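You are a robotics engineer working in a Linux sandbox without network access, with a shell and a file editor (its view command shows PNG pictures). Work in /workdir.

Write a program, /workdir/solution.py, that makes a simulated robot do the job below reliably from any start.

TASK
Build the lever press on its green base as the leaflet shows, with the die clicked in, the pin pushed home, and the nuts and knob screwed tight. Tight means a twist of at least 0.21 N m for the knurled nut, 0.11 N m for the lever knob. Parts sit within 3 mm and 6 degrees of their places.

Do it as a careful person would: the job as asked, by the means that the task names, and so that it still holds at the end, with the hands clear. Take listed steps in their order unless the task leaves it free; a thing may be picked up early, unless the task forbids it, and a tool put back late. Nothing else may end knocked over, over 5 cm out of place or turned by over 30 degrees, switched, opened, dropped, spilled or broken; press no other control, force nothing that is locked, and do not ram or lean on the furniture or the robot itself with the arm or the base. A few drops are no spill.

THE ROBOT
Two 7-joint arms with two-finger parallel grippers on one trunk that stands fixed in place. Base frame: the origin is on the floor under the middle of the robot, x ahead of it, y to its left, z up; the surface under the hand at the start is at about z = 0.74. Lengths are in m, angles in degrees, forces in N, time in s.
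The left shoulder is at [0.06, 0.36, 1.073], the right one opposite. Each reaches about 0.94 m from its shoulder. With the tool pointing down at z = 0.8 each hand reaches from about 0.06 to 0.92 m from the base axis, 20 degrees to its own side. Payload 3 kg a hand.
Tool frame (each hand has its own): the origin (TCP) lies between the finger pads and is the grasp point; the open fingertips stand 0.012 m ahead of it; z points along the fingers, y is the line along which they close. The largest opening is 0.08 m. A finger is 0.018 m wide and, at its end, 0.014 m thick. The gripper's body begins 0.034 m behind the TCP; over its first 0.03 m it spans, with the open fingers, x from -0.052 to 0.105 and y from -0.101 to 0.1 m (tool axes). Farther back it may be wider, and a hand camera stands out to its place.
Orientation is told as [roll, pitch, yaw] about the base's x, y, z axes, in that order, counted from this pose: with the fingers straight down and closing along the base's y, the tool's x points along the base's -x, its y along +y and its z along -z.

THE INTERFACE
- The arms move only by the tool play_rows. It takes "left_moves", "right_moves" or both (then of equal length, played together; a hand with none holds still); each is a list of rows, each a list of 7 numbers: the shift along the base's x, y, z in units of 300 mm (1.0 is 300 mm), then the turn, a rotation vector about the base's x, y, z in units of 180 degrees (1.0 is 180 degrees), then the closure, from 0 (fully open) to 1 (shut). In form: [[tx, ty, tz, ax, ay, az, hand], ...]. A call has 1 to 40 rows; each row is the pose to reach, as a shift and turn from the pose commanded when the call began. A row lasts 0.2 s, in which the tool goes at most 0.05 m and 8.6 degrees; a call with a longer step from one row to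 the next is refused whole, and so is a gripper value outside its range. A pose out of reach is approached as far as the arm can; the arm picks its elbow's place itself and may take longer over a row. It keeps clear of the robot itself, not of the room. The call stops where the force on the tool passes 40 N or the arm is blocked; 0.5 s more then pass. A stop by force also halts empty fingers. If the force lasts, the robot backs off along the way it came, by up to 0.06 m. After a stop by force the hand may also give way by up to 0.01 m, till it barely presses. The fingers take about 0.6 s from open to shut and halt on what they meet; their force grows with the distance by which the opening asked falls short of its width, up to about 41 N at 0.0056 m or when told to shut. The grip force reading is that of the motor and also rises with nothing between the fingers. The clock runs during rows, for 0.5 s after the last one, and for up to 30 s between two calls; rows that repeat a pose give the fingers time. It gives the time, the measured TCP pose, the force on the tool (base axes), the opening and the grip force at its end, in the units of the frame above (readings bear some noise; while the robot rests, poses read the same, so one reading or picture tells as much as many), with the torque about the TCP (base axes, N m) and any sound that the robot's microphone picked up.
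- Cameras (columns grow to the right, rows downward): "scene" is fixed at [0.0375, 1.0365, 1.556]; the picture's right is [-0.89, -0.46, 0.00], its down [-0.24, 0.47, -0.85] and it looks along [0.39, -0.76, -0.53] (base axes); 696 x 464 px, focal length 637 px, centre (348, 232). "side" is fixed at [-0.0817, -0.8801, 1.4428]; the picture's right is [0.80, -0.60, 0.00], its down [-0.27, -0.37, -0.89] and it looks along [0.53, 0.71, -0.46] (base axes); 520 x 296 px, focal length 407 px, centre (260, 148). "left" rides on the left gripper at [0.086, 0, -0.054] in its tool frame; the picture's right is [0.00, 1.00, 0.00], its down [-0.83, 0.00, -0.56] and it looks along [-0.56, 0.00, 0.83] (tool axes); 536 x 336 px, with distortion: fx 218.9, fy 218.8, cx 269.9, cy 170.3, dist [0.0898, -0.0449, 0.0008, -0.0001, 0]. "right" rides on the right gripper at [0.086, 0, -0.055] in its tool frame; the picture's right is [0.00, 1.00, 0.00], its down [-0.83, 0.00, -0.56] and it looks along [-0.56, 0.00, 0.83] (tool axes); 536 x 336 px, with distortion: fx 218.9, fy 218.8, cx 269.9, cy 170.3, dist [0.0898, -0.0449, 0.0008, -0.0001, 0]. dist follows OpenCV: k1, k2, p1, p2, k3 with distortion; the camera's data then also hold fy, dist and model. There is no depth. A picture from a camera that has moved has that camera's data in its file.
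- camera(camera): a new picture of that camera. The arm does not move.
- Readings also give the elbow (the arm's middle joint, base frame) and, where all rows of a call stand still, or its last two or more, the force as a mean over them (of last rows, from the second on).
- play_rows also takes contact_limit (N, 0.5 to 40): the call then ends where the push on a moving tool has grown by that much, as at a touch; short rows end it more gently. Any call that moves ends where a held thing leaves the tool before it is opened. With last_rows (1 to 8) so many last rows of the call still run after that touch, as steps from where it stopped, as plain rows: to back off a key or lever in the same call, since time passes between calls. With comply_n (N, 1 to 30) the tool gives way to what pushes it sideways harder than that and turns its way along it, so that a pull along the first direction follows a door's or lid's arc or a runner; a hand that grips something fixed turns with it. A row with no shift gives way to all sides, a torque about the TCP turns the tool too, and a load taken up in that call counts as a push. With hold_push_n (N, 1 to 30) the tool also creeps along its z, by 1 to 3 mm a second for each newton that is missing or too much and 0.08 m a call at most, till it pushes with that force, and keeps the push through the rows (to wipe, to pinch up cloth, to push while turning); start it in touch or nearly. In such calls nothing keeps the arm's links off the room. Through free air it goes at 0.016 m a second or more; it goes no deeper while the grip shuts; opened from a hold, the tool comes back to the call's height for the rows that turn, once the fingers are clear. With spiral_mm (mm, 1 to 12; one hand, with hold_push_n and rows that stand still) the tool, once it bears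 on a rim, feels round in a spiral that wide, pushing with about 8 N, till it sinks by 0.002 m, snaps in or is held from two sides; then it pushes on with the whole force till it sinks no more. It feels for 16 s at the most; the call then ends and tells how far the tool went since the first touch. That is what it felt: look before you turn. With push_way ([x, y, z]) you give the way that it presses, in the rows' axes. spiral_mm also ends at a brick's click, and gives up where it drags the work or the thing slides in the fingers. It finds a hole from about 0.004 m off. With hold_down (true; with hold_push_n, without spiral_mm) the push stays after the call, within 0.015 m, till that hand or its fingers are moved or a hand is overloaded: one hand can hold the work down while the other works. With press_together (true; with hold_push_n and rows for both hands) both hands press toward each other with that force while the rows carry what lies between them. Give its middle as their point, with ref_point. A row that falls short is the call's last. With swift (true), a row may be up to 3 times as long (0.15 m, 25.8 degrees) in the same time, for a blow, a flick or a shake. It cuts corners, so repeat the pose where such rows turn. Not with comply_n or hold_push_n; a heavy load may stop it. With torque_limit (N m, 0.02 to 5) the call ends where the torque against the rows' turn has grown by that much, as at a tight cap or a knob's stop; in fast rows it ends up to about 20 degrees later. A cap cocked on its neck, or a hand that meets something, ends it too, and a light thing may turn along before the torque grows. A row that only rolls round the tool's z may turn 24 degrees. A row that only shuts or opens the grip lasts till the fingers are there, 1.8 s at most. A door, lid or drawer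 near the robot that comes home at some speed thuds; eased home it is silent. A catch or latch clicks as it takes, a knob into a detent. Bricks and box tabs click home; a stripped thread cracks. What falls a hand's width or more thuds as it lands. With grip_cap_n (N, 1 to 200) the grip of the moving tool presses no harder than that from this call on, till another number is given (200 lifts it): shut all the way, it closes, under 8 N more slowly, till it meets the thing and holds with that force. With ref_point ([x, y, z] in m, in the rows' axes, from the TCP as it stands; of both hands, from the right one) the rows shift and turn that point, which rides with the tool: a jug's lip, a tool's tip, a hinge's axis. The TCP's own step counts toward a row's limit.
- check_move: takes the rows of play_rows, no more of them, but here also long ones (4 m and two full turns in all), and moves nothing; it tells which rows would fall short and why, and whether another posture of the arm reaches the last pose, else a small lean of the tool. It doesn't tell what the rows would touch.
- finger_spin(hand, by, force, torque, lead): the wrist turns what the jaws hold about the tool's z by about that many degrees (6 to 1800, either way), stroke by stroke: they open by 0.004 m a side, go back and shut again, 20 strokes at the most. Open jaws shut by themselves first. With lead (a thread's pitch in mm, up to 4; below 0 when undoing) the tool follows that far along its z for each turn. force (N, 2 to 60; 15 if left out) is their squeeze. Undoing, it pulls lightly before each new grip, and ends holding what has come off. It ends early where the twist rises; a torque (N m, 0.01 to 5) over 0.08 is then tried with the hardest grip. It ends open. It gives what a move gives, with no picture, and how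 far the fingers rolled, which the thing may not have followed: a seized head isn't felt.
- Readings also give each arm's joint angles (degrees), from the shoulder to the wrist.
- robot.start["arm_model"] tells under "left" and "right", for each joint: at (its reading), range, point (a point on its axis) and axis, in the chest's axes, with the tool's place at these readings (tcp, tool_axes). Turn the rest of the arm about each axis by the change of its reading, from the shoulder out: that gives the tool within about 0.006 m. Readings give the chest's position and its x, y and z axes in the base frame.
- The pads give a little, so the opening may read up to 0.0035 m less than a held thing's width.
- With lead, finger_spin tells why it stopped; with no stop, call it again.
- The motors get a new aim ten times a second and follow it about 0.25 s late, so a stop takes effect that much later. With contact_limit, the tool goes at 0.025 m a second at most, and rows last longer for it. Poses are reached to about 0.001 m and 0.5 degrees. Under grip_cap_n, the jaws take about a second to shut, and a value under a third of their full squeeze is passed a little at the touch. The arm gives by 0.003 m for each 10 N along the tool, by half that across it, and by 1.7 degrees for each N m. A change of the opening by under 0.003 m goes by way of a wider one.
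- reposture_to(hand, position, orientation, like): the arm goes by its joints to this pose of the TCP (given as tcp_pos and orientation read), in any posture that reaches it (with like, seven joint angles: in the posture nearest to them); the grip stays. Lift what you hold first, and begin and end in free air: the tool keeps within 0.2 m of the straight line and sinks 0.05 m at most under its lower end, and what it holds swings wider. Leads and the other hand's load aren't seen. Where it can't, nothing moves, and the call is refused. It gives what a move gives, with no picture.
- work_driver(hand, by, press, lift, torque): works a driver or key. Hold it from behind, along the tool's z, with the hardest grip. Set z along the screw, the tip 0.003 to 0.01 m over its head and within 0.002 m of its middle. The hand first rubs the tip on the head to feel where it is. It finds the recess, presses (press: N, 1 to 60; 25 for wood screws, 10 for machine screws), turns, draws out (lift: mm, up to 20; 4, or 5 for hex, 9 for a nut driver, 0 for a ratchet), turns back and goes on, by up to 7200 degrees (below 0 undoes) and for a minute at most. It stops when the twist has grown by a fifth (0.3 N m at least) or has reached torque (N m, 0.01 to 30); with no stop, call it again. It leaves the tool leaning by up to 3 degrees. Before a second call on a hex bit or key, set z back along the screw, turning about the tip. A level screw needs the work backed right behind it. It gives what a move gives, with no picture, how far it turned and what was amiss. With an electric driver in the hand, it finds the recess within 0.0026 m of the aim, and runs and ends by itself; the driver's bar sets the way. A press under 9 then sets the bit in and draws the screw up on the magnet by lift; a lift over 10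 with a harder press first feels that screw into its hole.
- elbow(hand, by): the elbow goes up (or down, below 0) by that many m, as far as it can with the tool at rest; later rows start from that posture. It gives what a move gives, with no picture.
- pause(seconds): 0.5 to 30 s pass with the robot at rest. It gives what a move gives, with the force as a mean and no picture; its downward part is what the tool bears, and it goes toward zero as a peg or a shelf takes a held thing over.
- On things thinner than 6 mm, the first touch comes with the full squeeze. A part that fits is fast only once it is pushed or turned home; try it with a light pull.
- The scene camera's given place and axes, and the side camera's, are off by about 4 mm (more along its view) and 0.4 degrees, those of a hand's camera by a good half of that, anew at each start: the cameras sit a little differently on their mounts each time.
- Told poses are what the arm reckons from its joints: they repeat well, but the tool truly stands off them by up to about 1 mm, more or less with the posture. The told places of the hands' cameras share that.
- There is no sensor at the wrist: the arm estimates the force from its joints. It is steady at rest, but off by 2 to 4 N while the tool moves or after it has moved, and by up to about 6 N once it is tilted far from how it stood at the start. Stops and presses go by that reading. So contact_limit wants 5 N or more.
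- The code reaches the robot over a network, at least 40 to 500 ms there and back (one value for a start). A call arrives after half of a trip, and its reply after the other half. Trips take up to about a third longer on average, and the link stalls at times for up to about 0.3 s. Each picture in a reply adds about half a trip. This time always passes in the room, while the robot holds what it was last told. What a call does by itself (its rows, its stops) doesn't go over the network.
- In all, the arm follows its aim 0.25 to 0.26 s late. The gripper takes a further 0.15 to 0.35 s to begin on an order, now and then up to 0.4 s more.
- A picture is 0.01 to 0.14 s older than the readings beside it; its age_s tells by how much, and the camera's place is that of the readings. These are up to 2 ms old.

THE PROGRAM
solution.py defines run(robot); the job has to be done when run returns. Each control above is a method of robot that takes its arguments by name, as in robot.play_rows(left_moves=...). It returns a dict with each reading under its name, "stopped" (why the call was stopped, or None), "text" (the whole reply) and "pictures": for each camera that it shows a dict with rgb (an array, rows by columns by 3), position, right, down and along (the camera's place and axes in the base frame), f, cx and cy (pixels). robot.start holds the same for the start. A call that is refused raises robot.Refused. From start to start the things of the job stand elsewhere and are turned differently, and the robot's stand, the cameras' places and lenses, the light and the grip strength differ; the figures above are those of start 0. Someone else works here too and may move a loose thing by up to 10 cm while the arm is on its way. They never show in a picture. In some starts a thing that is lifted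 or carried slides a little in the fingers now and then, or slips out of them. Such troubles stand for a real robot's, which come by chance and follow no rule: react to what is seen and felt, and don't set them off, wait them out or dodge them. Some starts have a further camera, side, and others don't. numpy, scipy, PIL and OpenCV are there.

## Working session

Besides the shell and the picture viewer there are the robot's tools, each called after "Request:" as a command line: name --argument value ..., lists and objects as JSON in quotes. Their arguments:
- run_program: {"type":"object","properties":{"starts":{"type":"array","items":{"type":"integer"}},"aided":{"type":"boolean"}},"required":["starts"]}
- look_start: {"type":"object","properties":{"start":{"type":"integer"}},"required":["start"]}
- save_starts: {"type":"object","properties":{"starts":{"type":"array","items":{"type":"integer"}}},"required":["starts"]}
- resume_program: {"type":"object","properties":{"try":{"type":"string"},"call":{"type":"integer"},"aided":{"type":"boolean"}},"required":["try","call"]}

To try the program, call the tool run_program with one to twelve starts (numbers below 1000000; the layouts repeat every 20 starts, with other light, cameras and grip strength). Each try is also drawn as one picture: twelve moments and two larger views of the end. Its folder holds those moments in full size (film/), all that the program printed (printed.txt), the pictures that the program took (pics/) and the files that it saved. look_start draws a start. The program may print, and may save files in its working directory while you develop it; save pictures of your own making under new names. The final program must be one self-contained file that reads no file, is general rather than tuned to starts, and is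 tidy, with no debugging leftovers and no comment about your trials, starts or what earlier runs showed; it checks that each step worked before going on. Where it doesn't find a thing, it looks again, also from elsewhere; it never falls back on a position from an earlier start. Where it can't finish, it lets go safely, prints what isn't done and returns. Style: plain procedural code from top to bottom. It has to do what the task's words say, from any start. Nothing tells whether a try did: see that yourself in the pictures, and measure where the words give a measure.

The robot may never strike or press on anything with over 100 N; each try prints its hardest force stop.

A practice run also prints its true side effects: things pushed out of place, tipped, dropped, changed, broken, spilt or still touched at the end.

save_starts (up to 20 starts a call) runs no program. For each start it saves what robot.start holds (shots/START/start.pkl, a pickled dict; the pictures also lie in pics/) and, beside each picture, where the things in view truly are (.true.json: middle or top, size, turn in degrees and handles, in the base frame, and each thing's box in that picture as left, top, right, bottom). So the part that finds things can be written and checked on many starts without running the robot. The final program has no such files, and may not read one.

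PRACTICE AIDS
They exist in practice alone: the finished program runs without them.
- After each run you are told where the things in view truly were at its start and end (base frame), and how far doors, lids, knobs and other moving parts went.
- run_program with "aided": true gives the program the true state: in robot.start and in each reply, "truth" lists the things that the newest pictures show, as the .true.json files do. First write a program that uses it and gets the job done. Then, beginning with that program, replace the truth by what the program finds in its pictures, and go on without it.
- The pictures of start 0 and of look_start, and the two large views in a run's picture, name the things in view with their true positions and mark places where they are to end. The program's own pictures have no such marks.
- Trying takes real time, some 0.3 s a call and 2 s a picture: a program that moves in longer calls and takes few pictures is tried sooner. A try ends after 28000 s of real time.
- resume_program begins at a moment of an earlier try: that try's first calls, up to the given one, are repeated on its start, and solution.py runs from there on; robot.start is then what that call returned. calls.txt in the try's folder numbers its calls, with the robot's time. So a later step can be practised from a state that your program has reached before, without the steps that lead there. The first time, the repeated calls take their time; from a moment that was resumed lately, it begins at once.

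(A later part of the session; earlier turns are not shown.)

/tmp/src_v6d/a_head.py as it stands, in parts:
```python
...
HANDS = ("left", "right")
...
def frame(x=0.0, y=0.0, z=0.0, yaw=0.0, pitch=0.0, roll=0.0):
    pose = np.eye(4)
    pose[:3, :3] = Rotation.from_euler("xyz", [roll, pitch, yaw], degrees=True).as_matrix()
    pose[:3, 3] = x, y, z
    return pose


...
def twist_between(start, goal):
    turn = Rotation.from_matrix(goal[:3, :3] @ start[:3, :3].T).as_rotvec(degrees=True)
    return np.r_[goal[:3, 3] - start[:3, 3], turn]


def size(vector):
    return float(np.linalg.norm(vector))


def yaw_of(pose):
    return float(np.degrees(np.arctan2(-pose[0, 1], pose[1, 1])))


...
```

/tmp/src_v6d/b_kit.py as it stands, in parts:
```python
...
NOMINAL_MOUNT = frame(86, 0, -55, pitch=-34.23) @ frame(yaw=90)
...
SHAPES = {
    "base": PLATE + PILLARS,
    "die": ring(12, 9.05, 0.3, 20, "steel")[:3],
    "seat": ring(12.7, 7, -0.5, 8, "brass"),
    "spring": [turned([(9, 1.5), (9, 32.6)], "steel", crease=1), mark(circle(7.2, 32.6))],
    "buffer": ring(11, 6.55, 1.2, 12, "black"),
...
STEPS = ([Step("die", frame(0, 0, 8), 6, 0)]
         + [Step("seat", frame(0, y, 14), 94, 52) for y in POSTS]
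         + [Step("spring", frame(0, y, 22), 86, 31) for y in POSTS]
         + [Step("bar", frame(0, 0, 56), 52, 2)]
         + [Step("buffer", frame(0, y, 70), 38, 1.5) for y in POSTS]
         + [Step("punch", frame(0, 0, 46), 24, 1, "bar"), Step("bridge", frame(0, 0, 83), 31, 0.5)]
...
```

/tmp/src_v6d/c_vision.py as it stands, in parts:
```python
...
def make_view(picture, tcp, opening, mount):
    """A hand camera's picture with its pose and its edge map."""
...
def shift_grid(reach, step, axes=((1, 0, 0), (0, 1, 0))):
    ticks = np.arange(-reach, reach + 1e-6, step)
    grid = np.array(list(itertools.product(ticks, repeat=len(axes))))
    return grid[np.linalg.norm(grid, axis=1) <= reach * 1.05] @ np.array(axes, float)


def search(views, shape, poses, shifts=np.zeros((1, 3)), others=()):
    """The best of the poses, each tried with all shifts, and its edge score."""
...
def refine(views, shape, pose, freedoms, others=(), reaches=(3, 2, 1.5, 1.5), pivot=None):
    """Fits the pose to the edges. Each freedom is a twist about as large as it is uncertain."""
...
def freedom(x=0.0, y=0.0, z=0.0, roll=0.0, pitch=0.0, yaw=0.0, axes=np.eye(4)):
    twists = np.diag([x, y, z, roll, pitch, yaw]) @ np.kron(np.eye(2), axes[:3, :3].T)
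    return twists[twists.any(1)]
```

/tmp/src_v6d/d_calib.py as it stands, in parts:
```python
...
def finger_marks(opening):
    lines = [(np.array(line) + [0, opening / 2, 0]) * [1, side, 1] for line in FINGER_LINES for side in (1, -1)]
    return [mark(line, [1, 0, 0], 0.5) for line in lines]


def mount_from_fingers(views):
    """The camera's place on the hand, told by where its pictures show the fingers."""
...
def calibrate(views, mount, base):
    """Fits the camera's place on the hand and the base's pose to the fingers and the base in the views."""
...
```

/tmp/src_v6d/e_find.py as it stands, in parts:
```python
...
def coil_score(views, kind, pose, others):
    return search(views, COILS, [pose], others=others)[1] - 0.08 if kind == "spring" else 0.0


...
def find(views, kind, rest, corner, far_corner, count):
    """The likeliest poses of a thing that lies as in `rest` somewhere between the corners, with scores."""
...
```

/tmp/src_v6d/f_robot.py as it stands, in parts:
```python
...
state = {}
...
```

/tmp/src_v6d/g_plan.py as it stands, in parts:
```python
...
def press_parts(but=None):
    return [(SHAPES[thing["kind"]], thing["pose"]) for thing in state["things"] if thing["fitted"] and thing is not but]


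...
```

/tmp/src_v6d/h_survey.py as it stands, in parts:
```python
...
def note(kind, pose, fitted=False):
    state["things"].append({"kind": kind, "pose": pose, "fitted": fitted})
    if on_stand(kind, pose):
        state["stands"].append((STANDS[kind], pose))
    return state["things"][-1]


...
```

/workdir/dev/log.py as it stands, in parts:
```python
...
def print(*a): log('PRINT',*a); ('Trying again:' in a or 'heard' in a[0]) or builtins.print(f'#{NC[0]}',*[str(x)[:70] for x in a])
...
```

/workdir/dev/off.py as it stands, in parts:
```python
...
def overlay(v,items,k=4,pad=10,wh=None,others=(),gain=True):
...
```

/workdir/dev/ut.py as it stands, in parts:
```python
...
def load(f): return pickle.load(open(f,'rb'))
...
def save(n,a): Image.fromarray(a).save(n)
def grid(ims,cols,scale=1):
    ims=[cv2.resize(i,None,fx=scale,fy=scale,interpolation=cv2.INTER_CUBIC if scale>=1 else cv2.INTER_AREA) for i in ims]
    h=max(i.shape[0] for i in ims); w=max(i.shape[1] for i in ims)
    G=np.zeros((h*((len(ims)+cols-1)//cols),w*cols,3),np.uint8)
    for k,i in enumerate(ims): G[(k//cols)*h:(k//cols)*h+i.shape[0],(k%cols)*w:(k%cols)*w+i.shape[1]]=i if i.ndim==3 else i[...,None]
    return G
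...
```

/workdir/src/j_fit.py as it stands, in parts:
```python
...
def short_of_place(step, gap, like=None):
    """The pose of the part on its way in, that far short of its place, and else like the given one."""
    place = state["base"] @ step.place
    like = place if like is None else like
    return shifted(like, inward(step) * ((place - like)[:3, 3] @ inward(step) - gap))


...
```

```bash
cd /workdir; cat src/d_calib.py; grep -h "CHECK" runs/0[23]*/log.txt | head -20; ls runs | awk -F_ '{print $1}' | uniq -c | tr '\n' ' '
```

```text
# ---------------------------------------------------------------- calibration

def finger_marks(opening):
    lines = [(np.array(line) + [0, opening / 2, 0]) * [1, side, 1] for line in FINGER_LINES for side in (1, -1)]
    return [mark(line, [1, 0, 0], 0.5) for line in lines]


def mount_from_fingers(views):
    """The camera's place on the hand, told by where its pictures show the fingers."""
    marks = finger_marks(views[0]["opening"])
    views = [dict(view, pose=NOMINAL_MOUNT, mask=np.ones_like(view["mask"])) for view in views]
    pose = search(views, marks, [np.eye(4)], shift_grid(7, 0.7, np.eye(3)))[0]
    pose = refine(views, marks, pose, freedom(3, 3, 3, yaw=0.5, axes=NOMINAL_MOUNT))[0]
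    return inv(pose) @ NOMINAL_MOUNT


def calibrate(views, mount, base):
    """Fits the camera's place on the hand and the base's pose to the fingers and the base in the views."""
    marks = finger_marks(views[0]["opening"])

    def unpack(x):
        return twisted(mount, x[:6]), twisted(base, np.r_[x[6:9], 0, 0, x[9]]), x[10:].reshape(-1, 3)

    def scenes(x):
        camera, place, sags = unpack(x)
        for view, sag in zip(views, sags):
            yield dict(view, pose=camera, mask=np.ones_like(view["mask"])), marks, ()
            yield dict(view, pose=inv(place) @ shifted(view["tool"], sag) @ camera), PLATE, [(PILLARS, np.eye(4))]

    def residuals(x):
        errors = [((project(view, points) - pixels) * normals).sum(1) * weights
                  for (view, _, _), (points, pixels, normals, weights) in zip(scenes(x), found)]
        return np.concatenate(errors + [twist_between(NOMINAL_MOUNT, unpack(x)[0]) * np.repeat([0.03, 0.5], 3),
                                        x[10:] * 0.3])

    x = np.zeros(10 + 3 * len(views))
    for reach in (3, 2, 1.5):
        found = []
        for view, shape, others in scenes(x):
            points, normals, weights = outline(view, shape, np.eye(4), others)
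            pixels = project(view, points)
            offsets, strength = edge_offsets(view, pixels, normals, reach)
            found.append((points, pixels + normals * offsets[:, None], normals, 0.07 * np.sqrt(weights * strength)))
        x = least_squares(residuals, x, loss="cauchy", f_scale=0.035 * reach, max_nfev=8).x
    return unpack(x)[:2]


#98   CHECK die 0.0 home 0.81 [ 0.1 -0.   0.5  0.   0.   0. ] raised 0.81 [-1.4 -0.   1.8] [[-0.0, 0.0, 19.0, -10.0, 0]]
#117   CHECK seat None home 0.06 [ 0.  -0.  -0.1  0.   0.   0. ] raised 0.08 [ 0.  -1.   6.6] [[-108.0, 38.0, 5.0, 113.0, 0], [-36.0, 207.0, 5.0, 150.0, 0]]
#162   CHECK seat 0.0 home 0.83 [0.2 0.1 0.7 0.  0.  0. ] raised 0.83 [-1.2  0.   2.3] [[-0.0, 48.0, 19.0, 123.0, 0], [-36.0, 207.0, 5.0, 150.0, 0]]
#183   CHECK seat 0.0 home 0.83 [ 0.2 -0.2  0.7  0.   0.   0. ] raised 0.83 [-1.3 -0.2  2.3] [[-0.0, 48.0, 19.0, 123.0, 0], [-0.0, -48.0, 19.0, 92.0, 0]]
#204   CHECK spring 0.0 home 0.50 [ 0.2 -0.2  0.7  0.   0.   0. ] raised 0.52 [-1.2 -0.1  2.8] [[-236.0, 212.0, 18.0, -54.0, 0], [-0.0, 48.0, 40.0, -82.0, 0]]
#227   CHECK spring 0.0 home 0.51 [-0.  -0.5 -0.1  0.   0.   0. ] raised 0.44 [-1.1 -0.5  3.3] [[-0.0, -49.0, 40.0, -72.0, 0], [-0.0, 48.0, 40.0, -82.0, 0]]
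#249   CHECK bar 0.0 home 0.88 [0.4 0.6 0.2 0.  0.  0. ] raised 0.87 [-0.6  0.8  1. ] [[-0.0, 0.0, 64.0, -90.0, 0]]
#270   CHECK buffer 0.0 home 0.76 [ 0.  -0.1  0.2  0.   0.   0. ] raised 0.75 [-1.4 -0.1  1.8] [[-0.0, 48.0, 77.0, 161.0, 0], [92.0, -49.0, 7.0, -14.0, 0]]
#296   CHECK buffer 0.0 home 0.69 [-0.2 -0.1 -0.5  0.   0.   0. ] raised 0.26 [-1.  -0.1  3.5] [[-0.0, 48.0, 77.0, 161.0, 0], [-1.0, -48.0, 77.0, -134.0, 0]]
#315   CHECK punch 0.0 home 0.70 [0.2 0.8 0.6 0.  0.  0. ] raised 0.40 [0.  1.  3.4] [[1.0, 1.0, 81.0, -88.0, 0]]
#338   CHECK bridge 0.0 home 0.78 [-0.6  0.2  0.7 -0.   5.8  0.1] raised 0.78 [-1.1  0.2  1.2] [[17.0, 0.0, 108.0, -90.0, 6]]
#357   CHECK washer 0.0 home 0.57 [0.2 0.1 0.5 0.  0.  0. ] raised 0.49 [-1.1  0.1  3. ] [[-105.0, -129.0, 21.0, -99.0, 0], [-0.0, 48.0, 101.0, -82.0, 5]]
#378   CHECK washer 0.0 home 0.59 [ 0.1 -0.2  0.2  0.   0.   0. ] raised 0.49 [-1.2 -0.   2.8] [[-0.0, -48.0, 101.0, -98.0, 4], [1.0, 48.0, 101.0, -82.0, 4]]
#460   CHECK nut 0.0 home 0.82 [ 0.1 -0.1  0.5  0.   0.   0. ] raised 0.81 [-1.3 -0.1  1.8] [[-0.0, 48.0, 111.0, 45.0, 0], [-177.0, -289.0, 9.0, 9.0, 0]]
#540   CHECK nut 0.0 home 0.83 [ 0.1 -0.1  0.5  0.   0.   0. ] raised 0.83 [-1.4 -0.1  1.9] [[-0.0, 48.0, 111.0, 45.0, 0], [-0.0, -48.0, 111.0, -60.0, 0]]
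#577   CHECK lever 0.0 home 0.70 [-0.3  0.1 -0.4  0.   0.   0.1] raised 0.71 [-2.   0.1  1.3] [[-12.0, 0.0, 125.0, -90.0, 1]]
#602   CHECK pin 0.0 home 0.72 [-0.4 -0.5 -0.1  0.   0.  -0. ] raised 0.68 [-0.3 -1.7 -0.2] [[34.0, -8.0, 122.0, 167.0, 93]]
#691   CHECK knob 0.0 home 0.83 [-0.2  0.5  0.3  0.   0.   0. ] raised 0.82 [-1.1 -0.3  2.7] []
#97   CHECK die 0.0 home 0.81 [ 0.1 -0.3  0.3  0.   0.   0. ] raised 0.82 [-1.4 -0.3  1.6] [[0.0, -0.0, 19.0, 58.0, 0]]
#118   CHECK seat 0.0 home 0.79 [-0.  -0.3 -0.   0.   0.   0. ] raised 0.81 [-1.5 -0.2  1.8] [[-124.0, -64.0, 5.0, 67.0, 0], [0.0, 48.0, 19.0, 107.0, 0]]
      1 002       1 003       1 004      12 005       1 006       1 007       1 008       1 009       1 010       1 011       1 012       1 013       1 014       1 015       1 016       2 017      12 018       4 019       2 020       8 021       8 022       8 023       1 024       1 025       1 026       1 027       1 028       8 029       1 030       1 031       1 032       1 033       1 034       1 035       8 036       1 037       1 038       6 039       1 040       1 041       1 042       1 043       6 044       6 045 
```

```bash
cd /workdir; cat > /tmp/chk.py <<'E'
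import re,glob,collections,numpy as np
D=collections.defaultdict(list)
for f in sorted(glob.glob('/workdir/runs/0[1234]*/log.txt')):
    if int(f.split('/')[-2][:3])<18: continue
    for l in open(f):
        m=re.search(r'#(\d+)\s+CHECK (\w+) (\S+) home (\S+) \[.*?\] raised (\S+)',l)
        if m: D[m[2]].append((m[3],float(m[4]),float(m[5]),f.split('/')[-2],int(m[1])))
for k,v in D.items():
    ok=sorted(x[1] for x in v if x[0]=='0.0'); df=sorted(x[1]-x[2] for x in v if x[0]=='0.0')
    print(k,len(ok),'home',ok[:6],'med',np.median(ok),'diff',np.round(df[:4],2),'| not:',[(x[0][:4],x[1],x[2],x[3][:3],x[4]) for x in v if x[0]!='0.0'][:12])
E
python /tmp/chk.py
```

```text
die 47 home [0.68, 0.7, 0.71, 0.73, 0.73, 0.74] med 0.77 diff [-0.05 -0.03 -0.03 -0.02] | not: [('None', 0.07, 0.09, '021', 93), ('None', 0.05, 0.09, '021', 230), ('None', 0.06, 0.19, '021', 348), ('None', -0.03, 0.08, '022', 99), ('None', 0.0, 0.03, '029', 98), ('None', 0.04, 0.19, '036', 99), ('None', 0.0, 0.11, '039', 100), ('None', 0.08, 0.19, '039', 103), ('None', 0.0, 0.06, '039', 152), ('None', 0.07, 0.09, '039', 91), ('None', 0.05, 0.2, '039', 140)]
seat 94 home [0.72, 0.74, 0.74, 0.75, 0.75, 0.76] med 0.81 diff [-0.04 -0.03 -0.03 -0.03] | not: [('None', 0.06, 0.08, '020', 117), ('None', 0.01, 0.05, '021', 118), ('None', 0.03, 0.07, '021', 134), ('None', 0.09, 0.09, '022', 141), ('None', 0.09, 0.05, '022', 126), ('None', 0.06, 0.06, '022', 246), ('None', 0.08, 0.09, '022', 122), ('None', 0.03, 0.04, '022', 126), ('None', 0.07, 0.1, '022', 167), ('None', 0.08, 0.07, '022', 122), ('None', 0.02, 0.05, '023', 141), ('None', -0.0, 0.05, '029', 120)]
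spring 94 home [0.38, 0.38, 0.39, 0.4, 0.41, 0.41] med 0.49 diff [-0.09 -0.07 -0.06 -0.05] | not: [('None', 0.01, 0.08, '021', 167), ('None', 0.03, 0.07, '021', 208), ('None', 0.04, 0.14, '022', 218), ('None', 0.01, 0.08, '022', 235), ('None', 0.06, 0.07, '022', 285), ('None', 0.06, 0.07, '022', 337), ('None', -0.01, 0.03, '022', 165), ('None', -0.01, 0.06, '023', 193), ('None', 0.01, 0.07, '029', 174), ('None', -0.0, 0.08, '029', 164), ('None', 0.03, 0.09, '036', 159), ('None', 0.02, 0.06, '036', 393)]
bar 45 home [0.84, 0.84, 0.85, 0.86, 0.86, 0.86] med 0.88 diff [0. 0. 0. 0.] | not: [('None', 0.05, 0.15, '020', 215), ('None', 0.01, 0.12, '022', 250), ('None', 0.01, 0.15, '022', 358), ('None', 0.02, 0.18, '022', 359), ('None', 0.01, 0.14, '022', 304), ('None', 0.02, 0.15, '022', 408), ('None', 0.02, 0.15, '022', 286), ('None', 0.04, 0.08, '023', 224), ('None', -0.0, 0.17, '023', 249), ('None', -0.01, 0.16, '039', 520), ('None', -0.01, 0.17, '039', 584), ('None', 0.01, 0.2, '039', 307)]
buffer 89 home [0.61, 0.63, 0.63, 0.63, 0.63, 0.65] med 0.71 diff [-0.02 -0.02 -0.02 -0.01] | not: [('None', 0.22, 0.15, '022', 427), ('None', 0.22, 0.2, '022', 488), ('None', 0.16, 0.12, '022', 446), ('None', 0.28, 0.19, '022', 375), ('None', 0.27, 0.21, '022', 424), ('None', 0.28, 0.23, '022', 499), ('None', 0.29, 0.22, '022', 293), ('None', 0.18, 0.11, '022', 377), ('None', 0.28, 0.28, '022', 288), ('None', 0.27, 0.25, '023', 221), ('None', 0.25, 0.22, '023', 248), ('None', 0.2, 0.13, '023', 318)]
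punch 43 home [0.44, 0.51, 0.52, 0.53, 0.54, 0.55] med 0.6 diff [0.   0.01 0.01 0.01] | not: [('None', 0.01, 0.03, '021', 272), ('None', 0.07, 0.04, '022', 455), ('None', 0.04, 0.01, '039', 568), ('None', 0.0, -0.01, '039', 372), ('None', 0.02, 0.01, '039', 467)]
bridge 42 home [0.69, 0.71, 0.71, 0.72, 0.72, 0.74] med 0.76 diff [-0.01 -0.01  0.    0.  ] | not: [('None', 0.01, 0.04, '021', 370), ('None', 0.04, 0.03, '022', 388), ('None', 0.05, 0.02, '022', 399), ('None', -0.0, 0.03, '029', 336), ('None', 0.02, 0.03, '029', 384), ('None', 0.02, 0.02, '039', 667), ('None', 0.02, 0.02, '039', 462), ('None', 0.04, 0.05, '039', 432)]
washer 84 home [0.39, 0.42, 0.43, 0.43, 0.43, 0.45] med 0.52 diff [-0.06 -0.04 -0.04 -0.03] | not: [('None', 0.31, 0.21, '022', 455), ('None', 0.23, 0.2, '022', 621), ('None', 0.21, 0.22, '022', 467), ('None', 0.22, 0.18, '022', 530), ('None', 0.25, 0.2, '036', 379), ('None', 0.2, 0.18, '039', 754), ('None', 0.28, 0.26, '039', 640), ('None', 0.22, 0.23, '039', 527), ('None', 0.18, 0.21, '039', 579)]
nut 74 home [0.68, 0.68, 0.75, 0.76, 0.76, 0.77] med 0.8 diff [0. 0. 0. 0.] | not: [('None', 0.12, 0.03, '021', 454), ('None', 0.14, 0.07, '022', 547), ('None', 0.07, -0.0, '022', 675), ('None', 0.13, 0.1, '022', 691), ('None', 0.14, 0.04, '022', 645), ('None', 0.16, 0.11, '022', 694), ('None', 0.14, 0.08, '022', 695), ('None', 0.08, 0.02, '022', 637), ('7.15', 0.36, 0.82, '022', 713), ('None', 0.13, -0.0, '029', 731), ('None', 0.16, 0.09, '029', 393), ('None', 0.05, 0.05, '036', 439)]
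lever 36 home [0.58, 0.6, 0.6, 0.61, 0.62, 0.64] med 0.675 diff [-0.02 -0.01  0.    0.  ] | not: [('None', -0.02, -0.03, '022', 924), ('None', -0.01, -0.02, '022', 821), ('None', -0.02, -0.03, '022', 757), ('None', -0.02, -0.02, '023', 655), ('None', 0.03, 0.03, '033', 48), ('None', -0.0, -0.01, '034', 48), ('None', -0.01, -0.02, '035', 46), ('None', -0.04, -0.03, '036', 1171)]
pin 51 home [0.52, 0.53, 0.54, 0.55, 0.56, 0.56] med 0.63 diff [-0.06 -0.05 -0.04 -0.04] | not: [('None', -0.01, 0.04, '022', 802), ('None', 0.17, 0.2, '022', 1046), ('None', 0.1, 0.16, '027', 385), ('None', 0.05, 0.13, '035', 130)]
knob 34 home [0.43, 0.45, 0.49, 0.54, 0.55, 0.58] med 0.725 diff [-0.06  0.    0.    0.  ] | not: [('None', 0.02, 0.03, '022', 986), ('None', 0.03, 0.02, '029', 902), ('None', 0.04, 0.03, '035', 211), ('None', 0.04, 0.04, '035', 263)]
```

```bash
cd /workdir; python - <<'E'
import re,glob,collections,numpy as np
D=collections.defaultdict(list)
for f in sorted(glob.glob('/workdir/runs/0[1234]*/log.txt')):
    if int(f.split('/')[-2][:3])<18: continue
    for l in open(f):
        m=re.search(r'#(\d+)\s+CHECK (\w+) (\S+) home (\S+) \[.*?\] raised (\S+)',l)
        if m: D[m[2]].append((m[3],float(m[4]),float(m[5]),f.split('/')[-2],int(m[1])))
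for k,v in D.items():
    print(k,sorted([(x[1],x[2],x[0][:4],x[3],x[4]) for x in v if x[0]!='0.0'])[::-1][:4])
E
cat > dev/pj.py <<'E'
exec(open('/workdir/dev/off.py').read())
import json
from PIL import Image
def PV(f,op=80):
    p=json.load(open(f[:-3]+'json')); p['rgb']=np.array(Image.open(f).convert('RGB'))
    axes=Rotation.from_matrix(np.column_stack([p['right'],p['down'],p['along']])).as_matrix()
    R=axes@NOMINAL_MOUNT[:3,:3].T
    v=make_view(p,np.array(p['position'])*1000-R@NOMINAL_MOUNT[:3,3],op,NOMINAL_MOUNT); v['file']=f
    return v
E
cat > /tmp/t.py <<'E'
exec(open('/workdir/dev/pj.py').read())
d='/workdir/runs/045_start149/pics/'
seen=[PV(d+f'{n:03d}_right.png') for n in (14,17,21,25,29)]
m=mount_from_fingers(seen); seen=[dict(v,pose=v['tool']@m) for v in seen]
s,base=max(find(seen,'base',frame(z=740),(200,-550),(950,550),3),key=first)
base=search(seen,SHAPES['base'],[base,base@frame(yaw=180)],shift_grid(12,1.5))[0]
base=refine(seen,SHAPES['base'],base,freedom(3,3,3,yaw=2))[0]
m,base=calibrate(seen,m,base); print(s,base[:3,3],yaw_of(base))
state.update(things=[],stands=[],base=base,bench=base[2,3],leaflet=None); note('base',base,True)
for st in STEPS[:4]: note(st.kind,short_of_place(st,0),True)
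step=STEPS[4]; place=short_of_place(step,0); shape=SHAPES['spring']; others=press_parts(); views=[]; twists=freedom(.3,.3,.5); ims=[]
for n in (320,323,326):
    v=PV(d+f'{n:03d}_right.png'); v['pose']=v['tool']@m; views.append(v)
    home,hs=refine(views,shape,place,twists,others)
    poses=[short_of_place(step,g) for g in np.arange(3.5,step.entry+2)]
    pose,sc=refine(views,shape,search(views,shape,poses,shift_grid(1,1),others)[0],twists,others)
    print(n,hs,twist_between(place,home),sc,twist_between(place,pose),'coil',coil_score(views,'spring',home,others),coil_score(views,'spring',pose,others))
    ims+= [overlay(v,[(shape,home)],6,25,others=others)]
save('/tmp/a.png',grid(ims,3))
E
python /tmp/t.py
```

```text
die [(0.08, 0.19, 'None', '039_start16', 103), (0.07, 0.09, 'None', '039_start18', 91), (0.07, 0.09, 'None', '021_start54', 93), (0.06, 0.19, 'None', '021_start54', 348)]
seat [(0.09, 0.11, 'None', '036_start128', 143), (0.09, 0.09, 'None', '022_start60', 141), (0.09, 0.05, 'None', '022_start61', 126), (0.08, 0.09, 'None', '022_start66', 122)]
spring [(0.06, 0.07, 'None', '022_start70', 337), (0.06, 0.07, 'None', '022_start70', 285), (0.05, 0.07, 'None', '039_start19', 200), (0.04, 0.14, 'None', '022_start61', 218)]
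bar [(0.05, 0.15, 'None', '020_start28', 215), (0.04, 0.08, 'None', '023_start82', 224), (0.02, 0.18, 'None', '022_start63', 359), (0.02, 0.15, 'None', '022_start72', 286)]
buffer [(0.29, 0.22, 'None', '022_start71', 293), (0.28, 0.28, 'None', '022_start73', 288), (0.28, 0.23, 'None', '022_start70', 499), (0.28, 0.19, 'None', '022_start66', 375)]
punch [(0.07, 0.04, 'None', '022_start73', 455), (0.04, 0.01, 'None', '039_start15', 568), (0.02, 0.01, 'None', '039_start7', 467), (0.01, 0.03, 'None', '021_start44', 272)]
bridge [(0.05, 0.02, 'None', '022_start71', 399), (0.04, 0.05, 'None', '039_start18', 432), (0.04, 0.03, 'None', '022_start60', 388), (0.02, 0.03, 'None', '029_start103', 384)]
washer [(0.31, 0.21, 'None', '022_start60', 455), (0.28, 0.26, 'None', '039_start17', 640), (0.25, 0.2, 'None', '036_start120', 379), (0.23, 0.2, 'None', '022_start61', 621)]
nut [(0.36, 0.82, '7.15', '022_start72', 713), (0.35, 0.81, '7.64', '036_start120', 800), (0.19, 0.13, 'None', '039_start7', 694), (0.18, 0.06, 'None', '041_start7', 120)]
lever [(0.03, 0.03, 'None', '033_start107', 48), (-0.0, -0.01, 'None', '034_start107', 48), (-0.01, -0.02, 'None', '035_start107', 46), (-0.01, -0.02, 'None', '022_start72', 821)]
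pin [(0.17, 0.2, 'None', '022_start70', 1046), (0.1, 0.16, 'None', '027_start73', 385), (0.05, 0.13, 'None', '035_start107', 130), (-0.01, 0.04, 'None', '022_start63', 802)]
knob [(0.04, 0.04, 'None', '035_start107', 263), (0.04, 0.03, 'None', '035_start107', 211), (0.03, 0.02, 'None', '029_start109', 902), (0.02, 0.03, 'None', '022_start66', 986)]
0.8499236340885084 [693.87  -9.78 739.3 ] 0.0862031641333238
320 0.5452988038429749 [ 0.05 -0.17  0.14  0.    0.    0.  ] 0.5224453102378466 [-1.07 -0.14  3.19  0.    0.    0.  ] coil 0.24308812609058134 0.23198570730112178
323 0.5424568013731359 [ 0.15 -0.23 -0.03  0.    0.    0.  ] 0.5022113319399308 [-0.97 -0.23  3.04  0.    0.    0.  ] coil 0.20176382847927604 0.19077814143318672
326 0.5840721577214093 [ 0.05 -0.31  0.08  0.    0.    0.  ] 0.5057684571326718 [-0.95 -0.04  2.78  0.    0.    0.  ] coil 0.18993024576469836 0.1889215294617782
```

View /tmp/a.png

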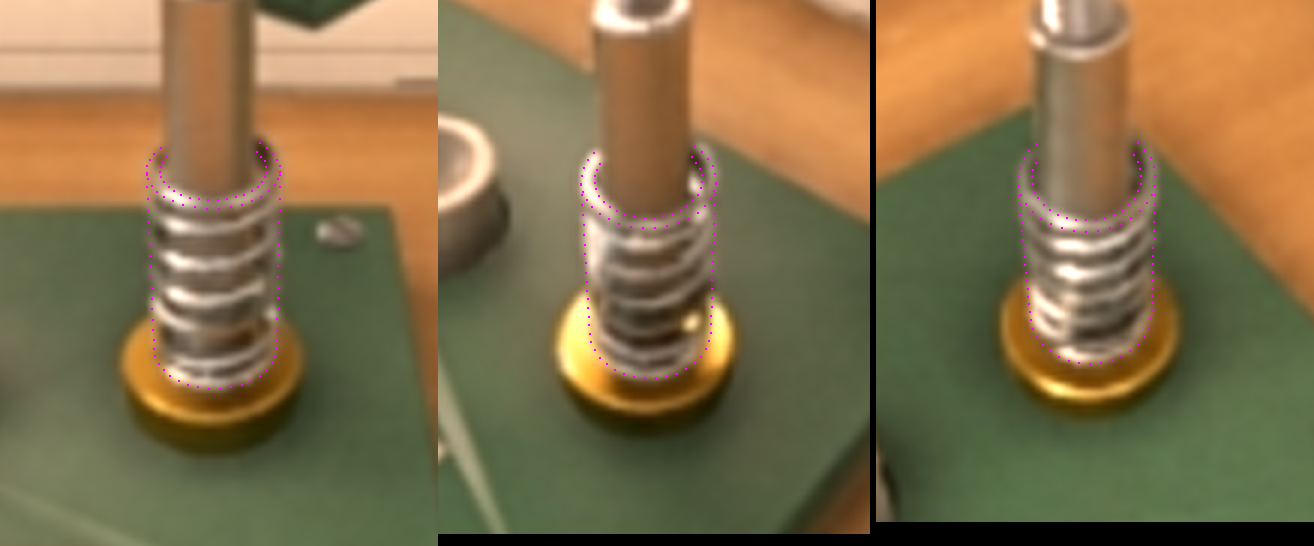

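```bash
cd /workdir; cat > /tmp/t.py <<'E'
exec(open('/workdir/dev/pj.py').read())
d='/workdir/runs/045_start149/pics/'
views=[]
for f in ('005_left','010_right'):
    seen=[PV(d+f+'.png')]; m=mount_from_fingers(seen); print(f,twist_between(NOMINAL_MOUNT,m)); views+=[dict(v,pose=v['tool']@m) for v in seen]
s,base=max(find(views,'base',frame(z=740),(200,-550),(950,550),3),key=first); print(s,base[:3,3],yaw_of(base))
ims=[]
for h,ns in (('right',(14,17,21,25,29)),('left',(55,59,62,66,70))):
    seen=[PV(d+f'{n:03d}_{h}.png') for n in ns]
    m=mount_from_fingers(seen); seen=[dict(v,pose=v['tool']@m) for v in seen]; print(h,'fingers',twist_between(NOMINAL_MOUNT,m))
    base,s=search(seen,SHAPES['base'],[base,base@frame(yaw=180)],shift_grid(12,1.5)); print(s,base[:3,3],yaw_of(base))
    base,s=refine(seen,SHAPES['base'],base,freedom(3,3,3,yaw=2)); print(s,base[:3,3],yaw_of(base))
    m,base=calibrate(seen,m,base); print(base[:3,3],yaw_of(base),twist_between(NOMINAL_MOUNT,m))
    seen=[dict(v,pose=v['tool']@m) for v in seen]
    print([round(search([v],SHAPES['base'],[base])[1],2) for v in seen])
    ims+=[overlay(v,[(SHAPES['base'],base)],2,5) for v in seen]
save('/tmp/a.png',grid(ims,5))
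E
python /tmp/t.py
```

```text
005_left [-4.02  4.83  3.07 -0.16 -0.    0.24]
010_right [ 1.58 -1.13 -4.03 -0.06  0.    0.09]
0.6531650071792564 [693.48  -9.77 740.  ] 0.10929806070019667
right fingers [ 1.57 -1.11 -4.04 -0.08  0.    0.12]
0.8394627394622949 [693.48  -9.77 740.  ] 0.10929806070019667
0.8422481291530112 [693.92  -9.6  739.13] 0.13744599235533375
[693.87  -9.77 739.3 ] 0.08788664699451909 [ 1.57 -0.77 -4.05  0.02  0.01  0.24]
[np.float64(0.84), np.float64(0.84), np.float64(0.83), np.float64(0.84), np.float64(0.85)]
left fingers [-3.96 -0.84  2.87  0.15 -0.   -0.21]
0.6331775674072063 [689.37 -12.77 739.3 ] 0.08788664699451909
0.6394350452448374 [689.99 -12.99 737.71] 0.08849315858222571
[689.78 -13.04 741.07] 0.09661596660660939 [-3.72 -1.    3.25  0.03 -0.28 -0.24]
[np.float64(0.71), np.float64(0.85), np.float64(0.7), np.float64(0.51), np.float64(0.38)]
```

View /tmp/a.png

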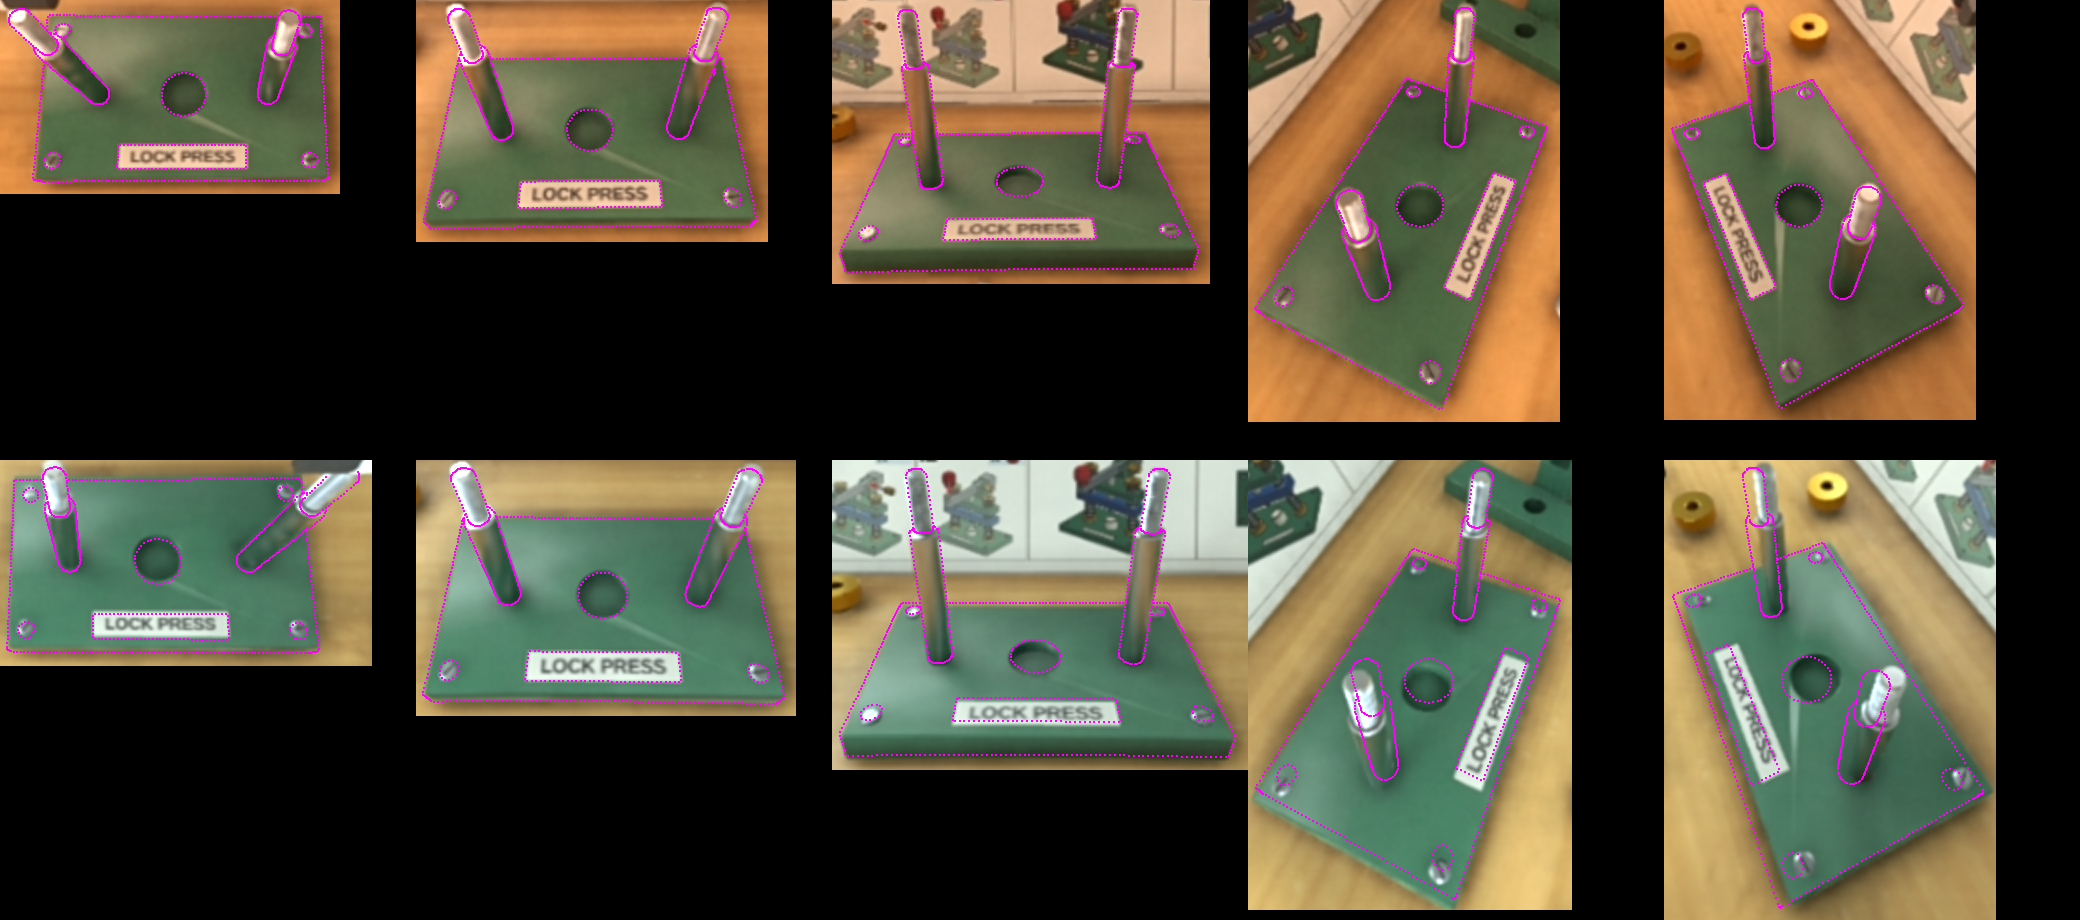

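```bash
cd /workdir; grep -n -A8 "FINGER_LINES\|NOMINAL_MOUNT =" src/b_kit.py src/a_head.py | head -50; ls shots | wc -l; cat > /tmp/t2.py <<'E'
exec(open('/workdir/dev/pj.py').read())
for f in sorted(glob.glob('/workdir/shots/*/start.pkl'))[:6]:
    s=load(f)
    for h in HANDS:
        p=s['pictures'][h]; axes=np.column_stack([p['right'],p['down'],p['along']]); R=axes@NOMINAL_MOUNT[:3,:3].T
        print(f[-14:-10],h,(np.array(p['position'])-s[h+'_tcp_pos'])@R*1000,p['f'],p['cx'],p['cy'])
d='/workdir/runs/045_start149/pics/'
marks=finger_marks(80)
ims=[]
for ns in ((0,),(5,),(55,59,62,66,70)):
    seen=[PV(d+f'{n:03d}_left.png') for n in ns]
    views=[dict(v,pose=NOMINAL_MOUNT,mask=np.ones_like(v['mask'])) for v in seen]
    for r in (7,10,14):
        t=time.time(); pose,s=search(views,marks,[np.eye(4)],shift_grid(r,0.7 if r<12 else 1,np.eye(3)))
        p2,s2=refine(views,marks,pose,freedom(3,3,3,yaw=.5,axes=NOMINAL_MOUNT)); print(ns,r,-pose[:3,3],round(s,3),-p2[:3,3],round(s2,3),round(time.time()-t,1))
        ims.append(overlay(views[0],[(marks,p2)],2,8))
save('/tmp/a.png',grid(ims,3))
E
python /tmp/t2.py
```

```text
src/b_kit.py:3:NOMINAL_MOUNT = frame(86, 0, -55, pitch=-34.23) @ frame(yaw=90)
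src/b_kit.py-4-FINGER = [box((-8.8, 8.8), (0, 15.3), (-6, 9.3)),
src/b_kit.py-5-          solid([(x, y, z) for x in (-9.5, 9.5) for y, z in ((9.5, -6), (16.5, -6), (19, -23), (27, -23))]),
src/b_kit.py-6-          box((-10.5, 10.5), (12, 27), (-45, -23))]
src/b_kit.py:7:FINGER_LINES = [((8.8, 9.65, -5), (8.8, 9.65, 8.3)), ((8.8, 2, 9.4), (8.8, 9, 9.4)),
src/b_kit.py-8-                ((-7, 8.3, -6), (7, 8.3, -6)), ((8.8, 14.65, -5), (8.8, 14.65, 7.5))]
src/b_kit.py-9-
src/b_kit.py-10-
src/b_kit.py-11-def ring(outer, inner, foot, top, colour):
src/b_kit.py-12-    profile = [(outer - 0.4, foot), (outer, foot + 0.4), (outer, top - 0.4), (outer - 0.4, top)]
src/b_kit.py-13-    return [turned(profile, colour, crease=0), mark(circle(outer - 0.2, top), weight=0.3),
src/b_kit.py-14-            mark(circle(inner, top)), mark(circle(inner, foot), -UP)]
src/b_kit.py-15-
20
ts/0 left [ 87.36  -0.91 -54.59] 218.9 269.9 170.3
ts/0 right [ 85.51  -1.45 -55.45] 218.9 269.9 170.3
ts/1 left [ 87.03  -0.99 -54.79] 218.9 269.9 170.3
ts/1 right [ 85.77  -1.22 -55.24] 218.9 269.9 170.3
s/10 left [ 84.45   0.84 -54.87] 218.9 269.9 170.3
s/10 right [ 85.44   1.16 -55.38] 218.9 269.9 170.3
s/11 left [ 85.96   2.14 -55.02] 218.9 269.9 170.3
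s/11 right [ 87.07   0.71 -55.29] 218.9 269.9 170.3
s/12 left [ 84.92   1.19 -54.61] 218.9 269.9 170.3
s/12 right [ 86.09   0.94 -54.96] 218.9 269.9 170.3
s/13 left [ 86.77   1.2  -55.14] 218.9 269.9 170.3
s/13 right [ 86.9   -0.62 -55.49] 218.9 269.9 170.3
(0,) 7 [-4.2  4.9  3.5] 0.608 [-3.98  4.64  3.05] 0.623 0.0
(0,) 10 [-7.5  2.3  5.8] 0.801 [-7.34  1.94  5.47] 0.864 0.1
(0,) 14 [-8.  2.  6.] 0.853 [-7.35  1.94  5.46] 0.864 0.0
(5,) 7 [-4.2  4.9  3.5] 0.625 [-4.    4.64  3.08] 0.652 0.0
(5,) 10 [-7.5  2.3  5.8] 0.81 [-7.36  1.93  5.53] 0.897 0.0
(5,) 14 [-8.  2.  6.] 0.878 [-7.36  1.93  5.53] 0.897 0.0
(55, 59, 62, 66, 70) 7 [-4.2 -0.7  2.8] 0.639 [-3.95 -0.66  2.87] 0.648 0.1
(55, 59, 62, 66, 70) 10 [-7.5  2.3  5.8] 0.853 [-7.36  1.94  5.48] 0.886 0.2
(55, 59, 62, 66, 70) 14 [-8.  2.  6.] 0.881 [-7.36  1.94  5.47] 0.887 0.2
```

View /tmp/a.png

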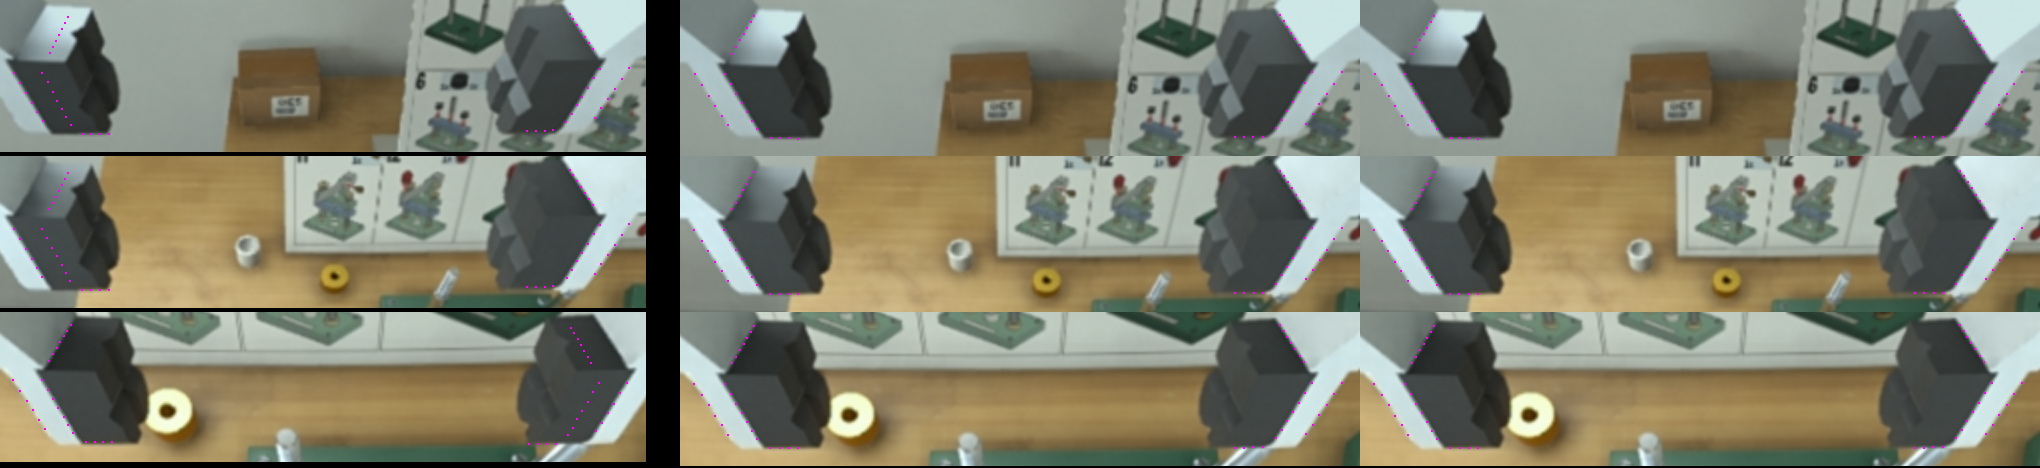

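```bash
cd /workdir; cat > /tmp/t3.py <<'E'
exec(open('/workdir/dev/pj.py').read())
marks=finger_marks(80); done=set(); R=[]
G7=shift_grid(7,0.7,np.eye(3)); G=shift_grid(18,0.8,np.eye(3)); print(len(G))
for d in sorted(glob.glob('/workdir/runs/*/pics'))[::-1]:
    n=d.split('start')[1][:-5]
    for h in HANDS:
        if (n,h) in done or not os.path.exists(d+f'/000_{h}.json'): continue
        done.add((n,h))
        views=[dict(v,pose=NOMINAL_MOUNT,mask=np.ones_like(v['mask'])) for v in [PV(d+f'/000_{h}.png')]]
        out=[]
        for g in (G7,G):
            pose,s=search(views,marks,[np.eye(4)],g); out.append(refine(views,marks,pose,freedom(3,3,3,yaw=.5,axes=NOMINAL_MOUNT)))
        off=-out[1][0][:3,3]@NOMINAL_MOUNT[:3,:3]; R.append([*off,out[1][1]])
        if size((out[0][0]-out[1][0])[:3,3])>0.3 or out[1][1]<0.72 or size(off)>7: print(n,h,off,out[0][1].round(2),out[1][1].round(2),size((out[0][0]-out[1][0])[:3,3]).round(1) if hasattr(size(off),'round') else round(size((out[0][0]-out[1][0])[:3,3]),1))
R=np.array(R); print(len(R),R.mean(0),R.std(0),R.min(0),R.max(0))
E
time python /tmp/t3.py
```

```text
55096Traceback (most recent call last):
  File "/tmp/t3.py", line 12, in <module>
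    pose,s=search(views,marks,[np.eye(4)],g); out.append(refine(views,marks,pose,freedom(3,3,3,yaw=.5,axes=NOMINAL_MOUNT)))
           ~~~~~~^^^^^^^^^^^^^^^^^^^^^^^^^^^
  File "/workdir/src/c_vision.py", line 124, in search
    total += agreement(view, pixels + np.tensordot(shifts, rates, 1), normals) @ weights
             ~~~~~~~~~^^^^^^^^^^^^^^^^^^^^^^^^^^^^^^^^^^^^^^^^^^^^^^^^^^^^^^^^
  File "/workdir/src/c_vision.py", line 89, in agreement
    return (sample(view["slopes"], pixels) * doubled).sum(-1)
            ~~~~~~^^^^^^^^^^^^^^^^^^^^^^^^
  File "/workdir/src/c_vision.py", line 49, in sample
    return cv2.remap(image, grid, None, method)
           ~~~~~~~~~^^^^^^^^^^^^^^^^^^^^^^^^^^^
cv2.error: OpenCV(4.12.0) /io/opencv/modules/imgproc/src/imgwarp.cpp:1713: error: (-215:Assertion failed) dst.cols < SHRT_MAX && dst.rows < SHRT_MAX && src.cols < SHRT_MAX && src.rows < SHRT_MAX in function 'remap'


real	0m0.834s
user	0m0.642s
sys	0m0.190s
```

```bash
cd /workdir; sed -i 's/G=shift_grid(18,0.8,np.eye(3))/G=shift_grid(9,0.6,(NOMINAL_MOUNT[:3,:3]*[1,1,2]).T)/' /tmp/t3.py; time python /tmp/t3.py
```

```text
16375
149 left [1.94 3.   8.65] 0.62 0.86 5.0
110 left [-1.85  2.24 -6.38] 0.83 0.83 0.0
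82 right [-0.44 -1.6  -7.11] 0.88 0.88 0.0
0 right [0.52 0.87 7.44] 0.85 0.85 0.0
164 [-0.05 -0.08  0.01  0.85] [1.38 1.31 2.72 0.03] [-3.89 -3.53 -7.11  0.73] [3.41 3.11 8.65 0.92]
real	0m12.573s
user	0m12.188s
sys	0m0.903s
```

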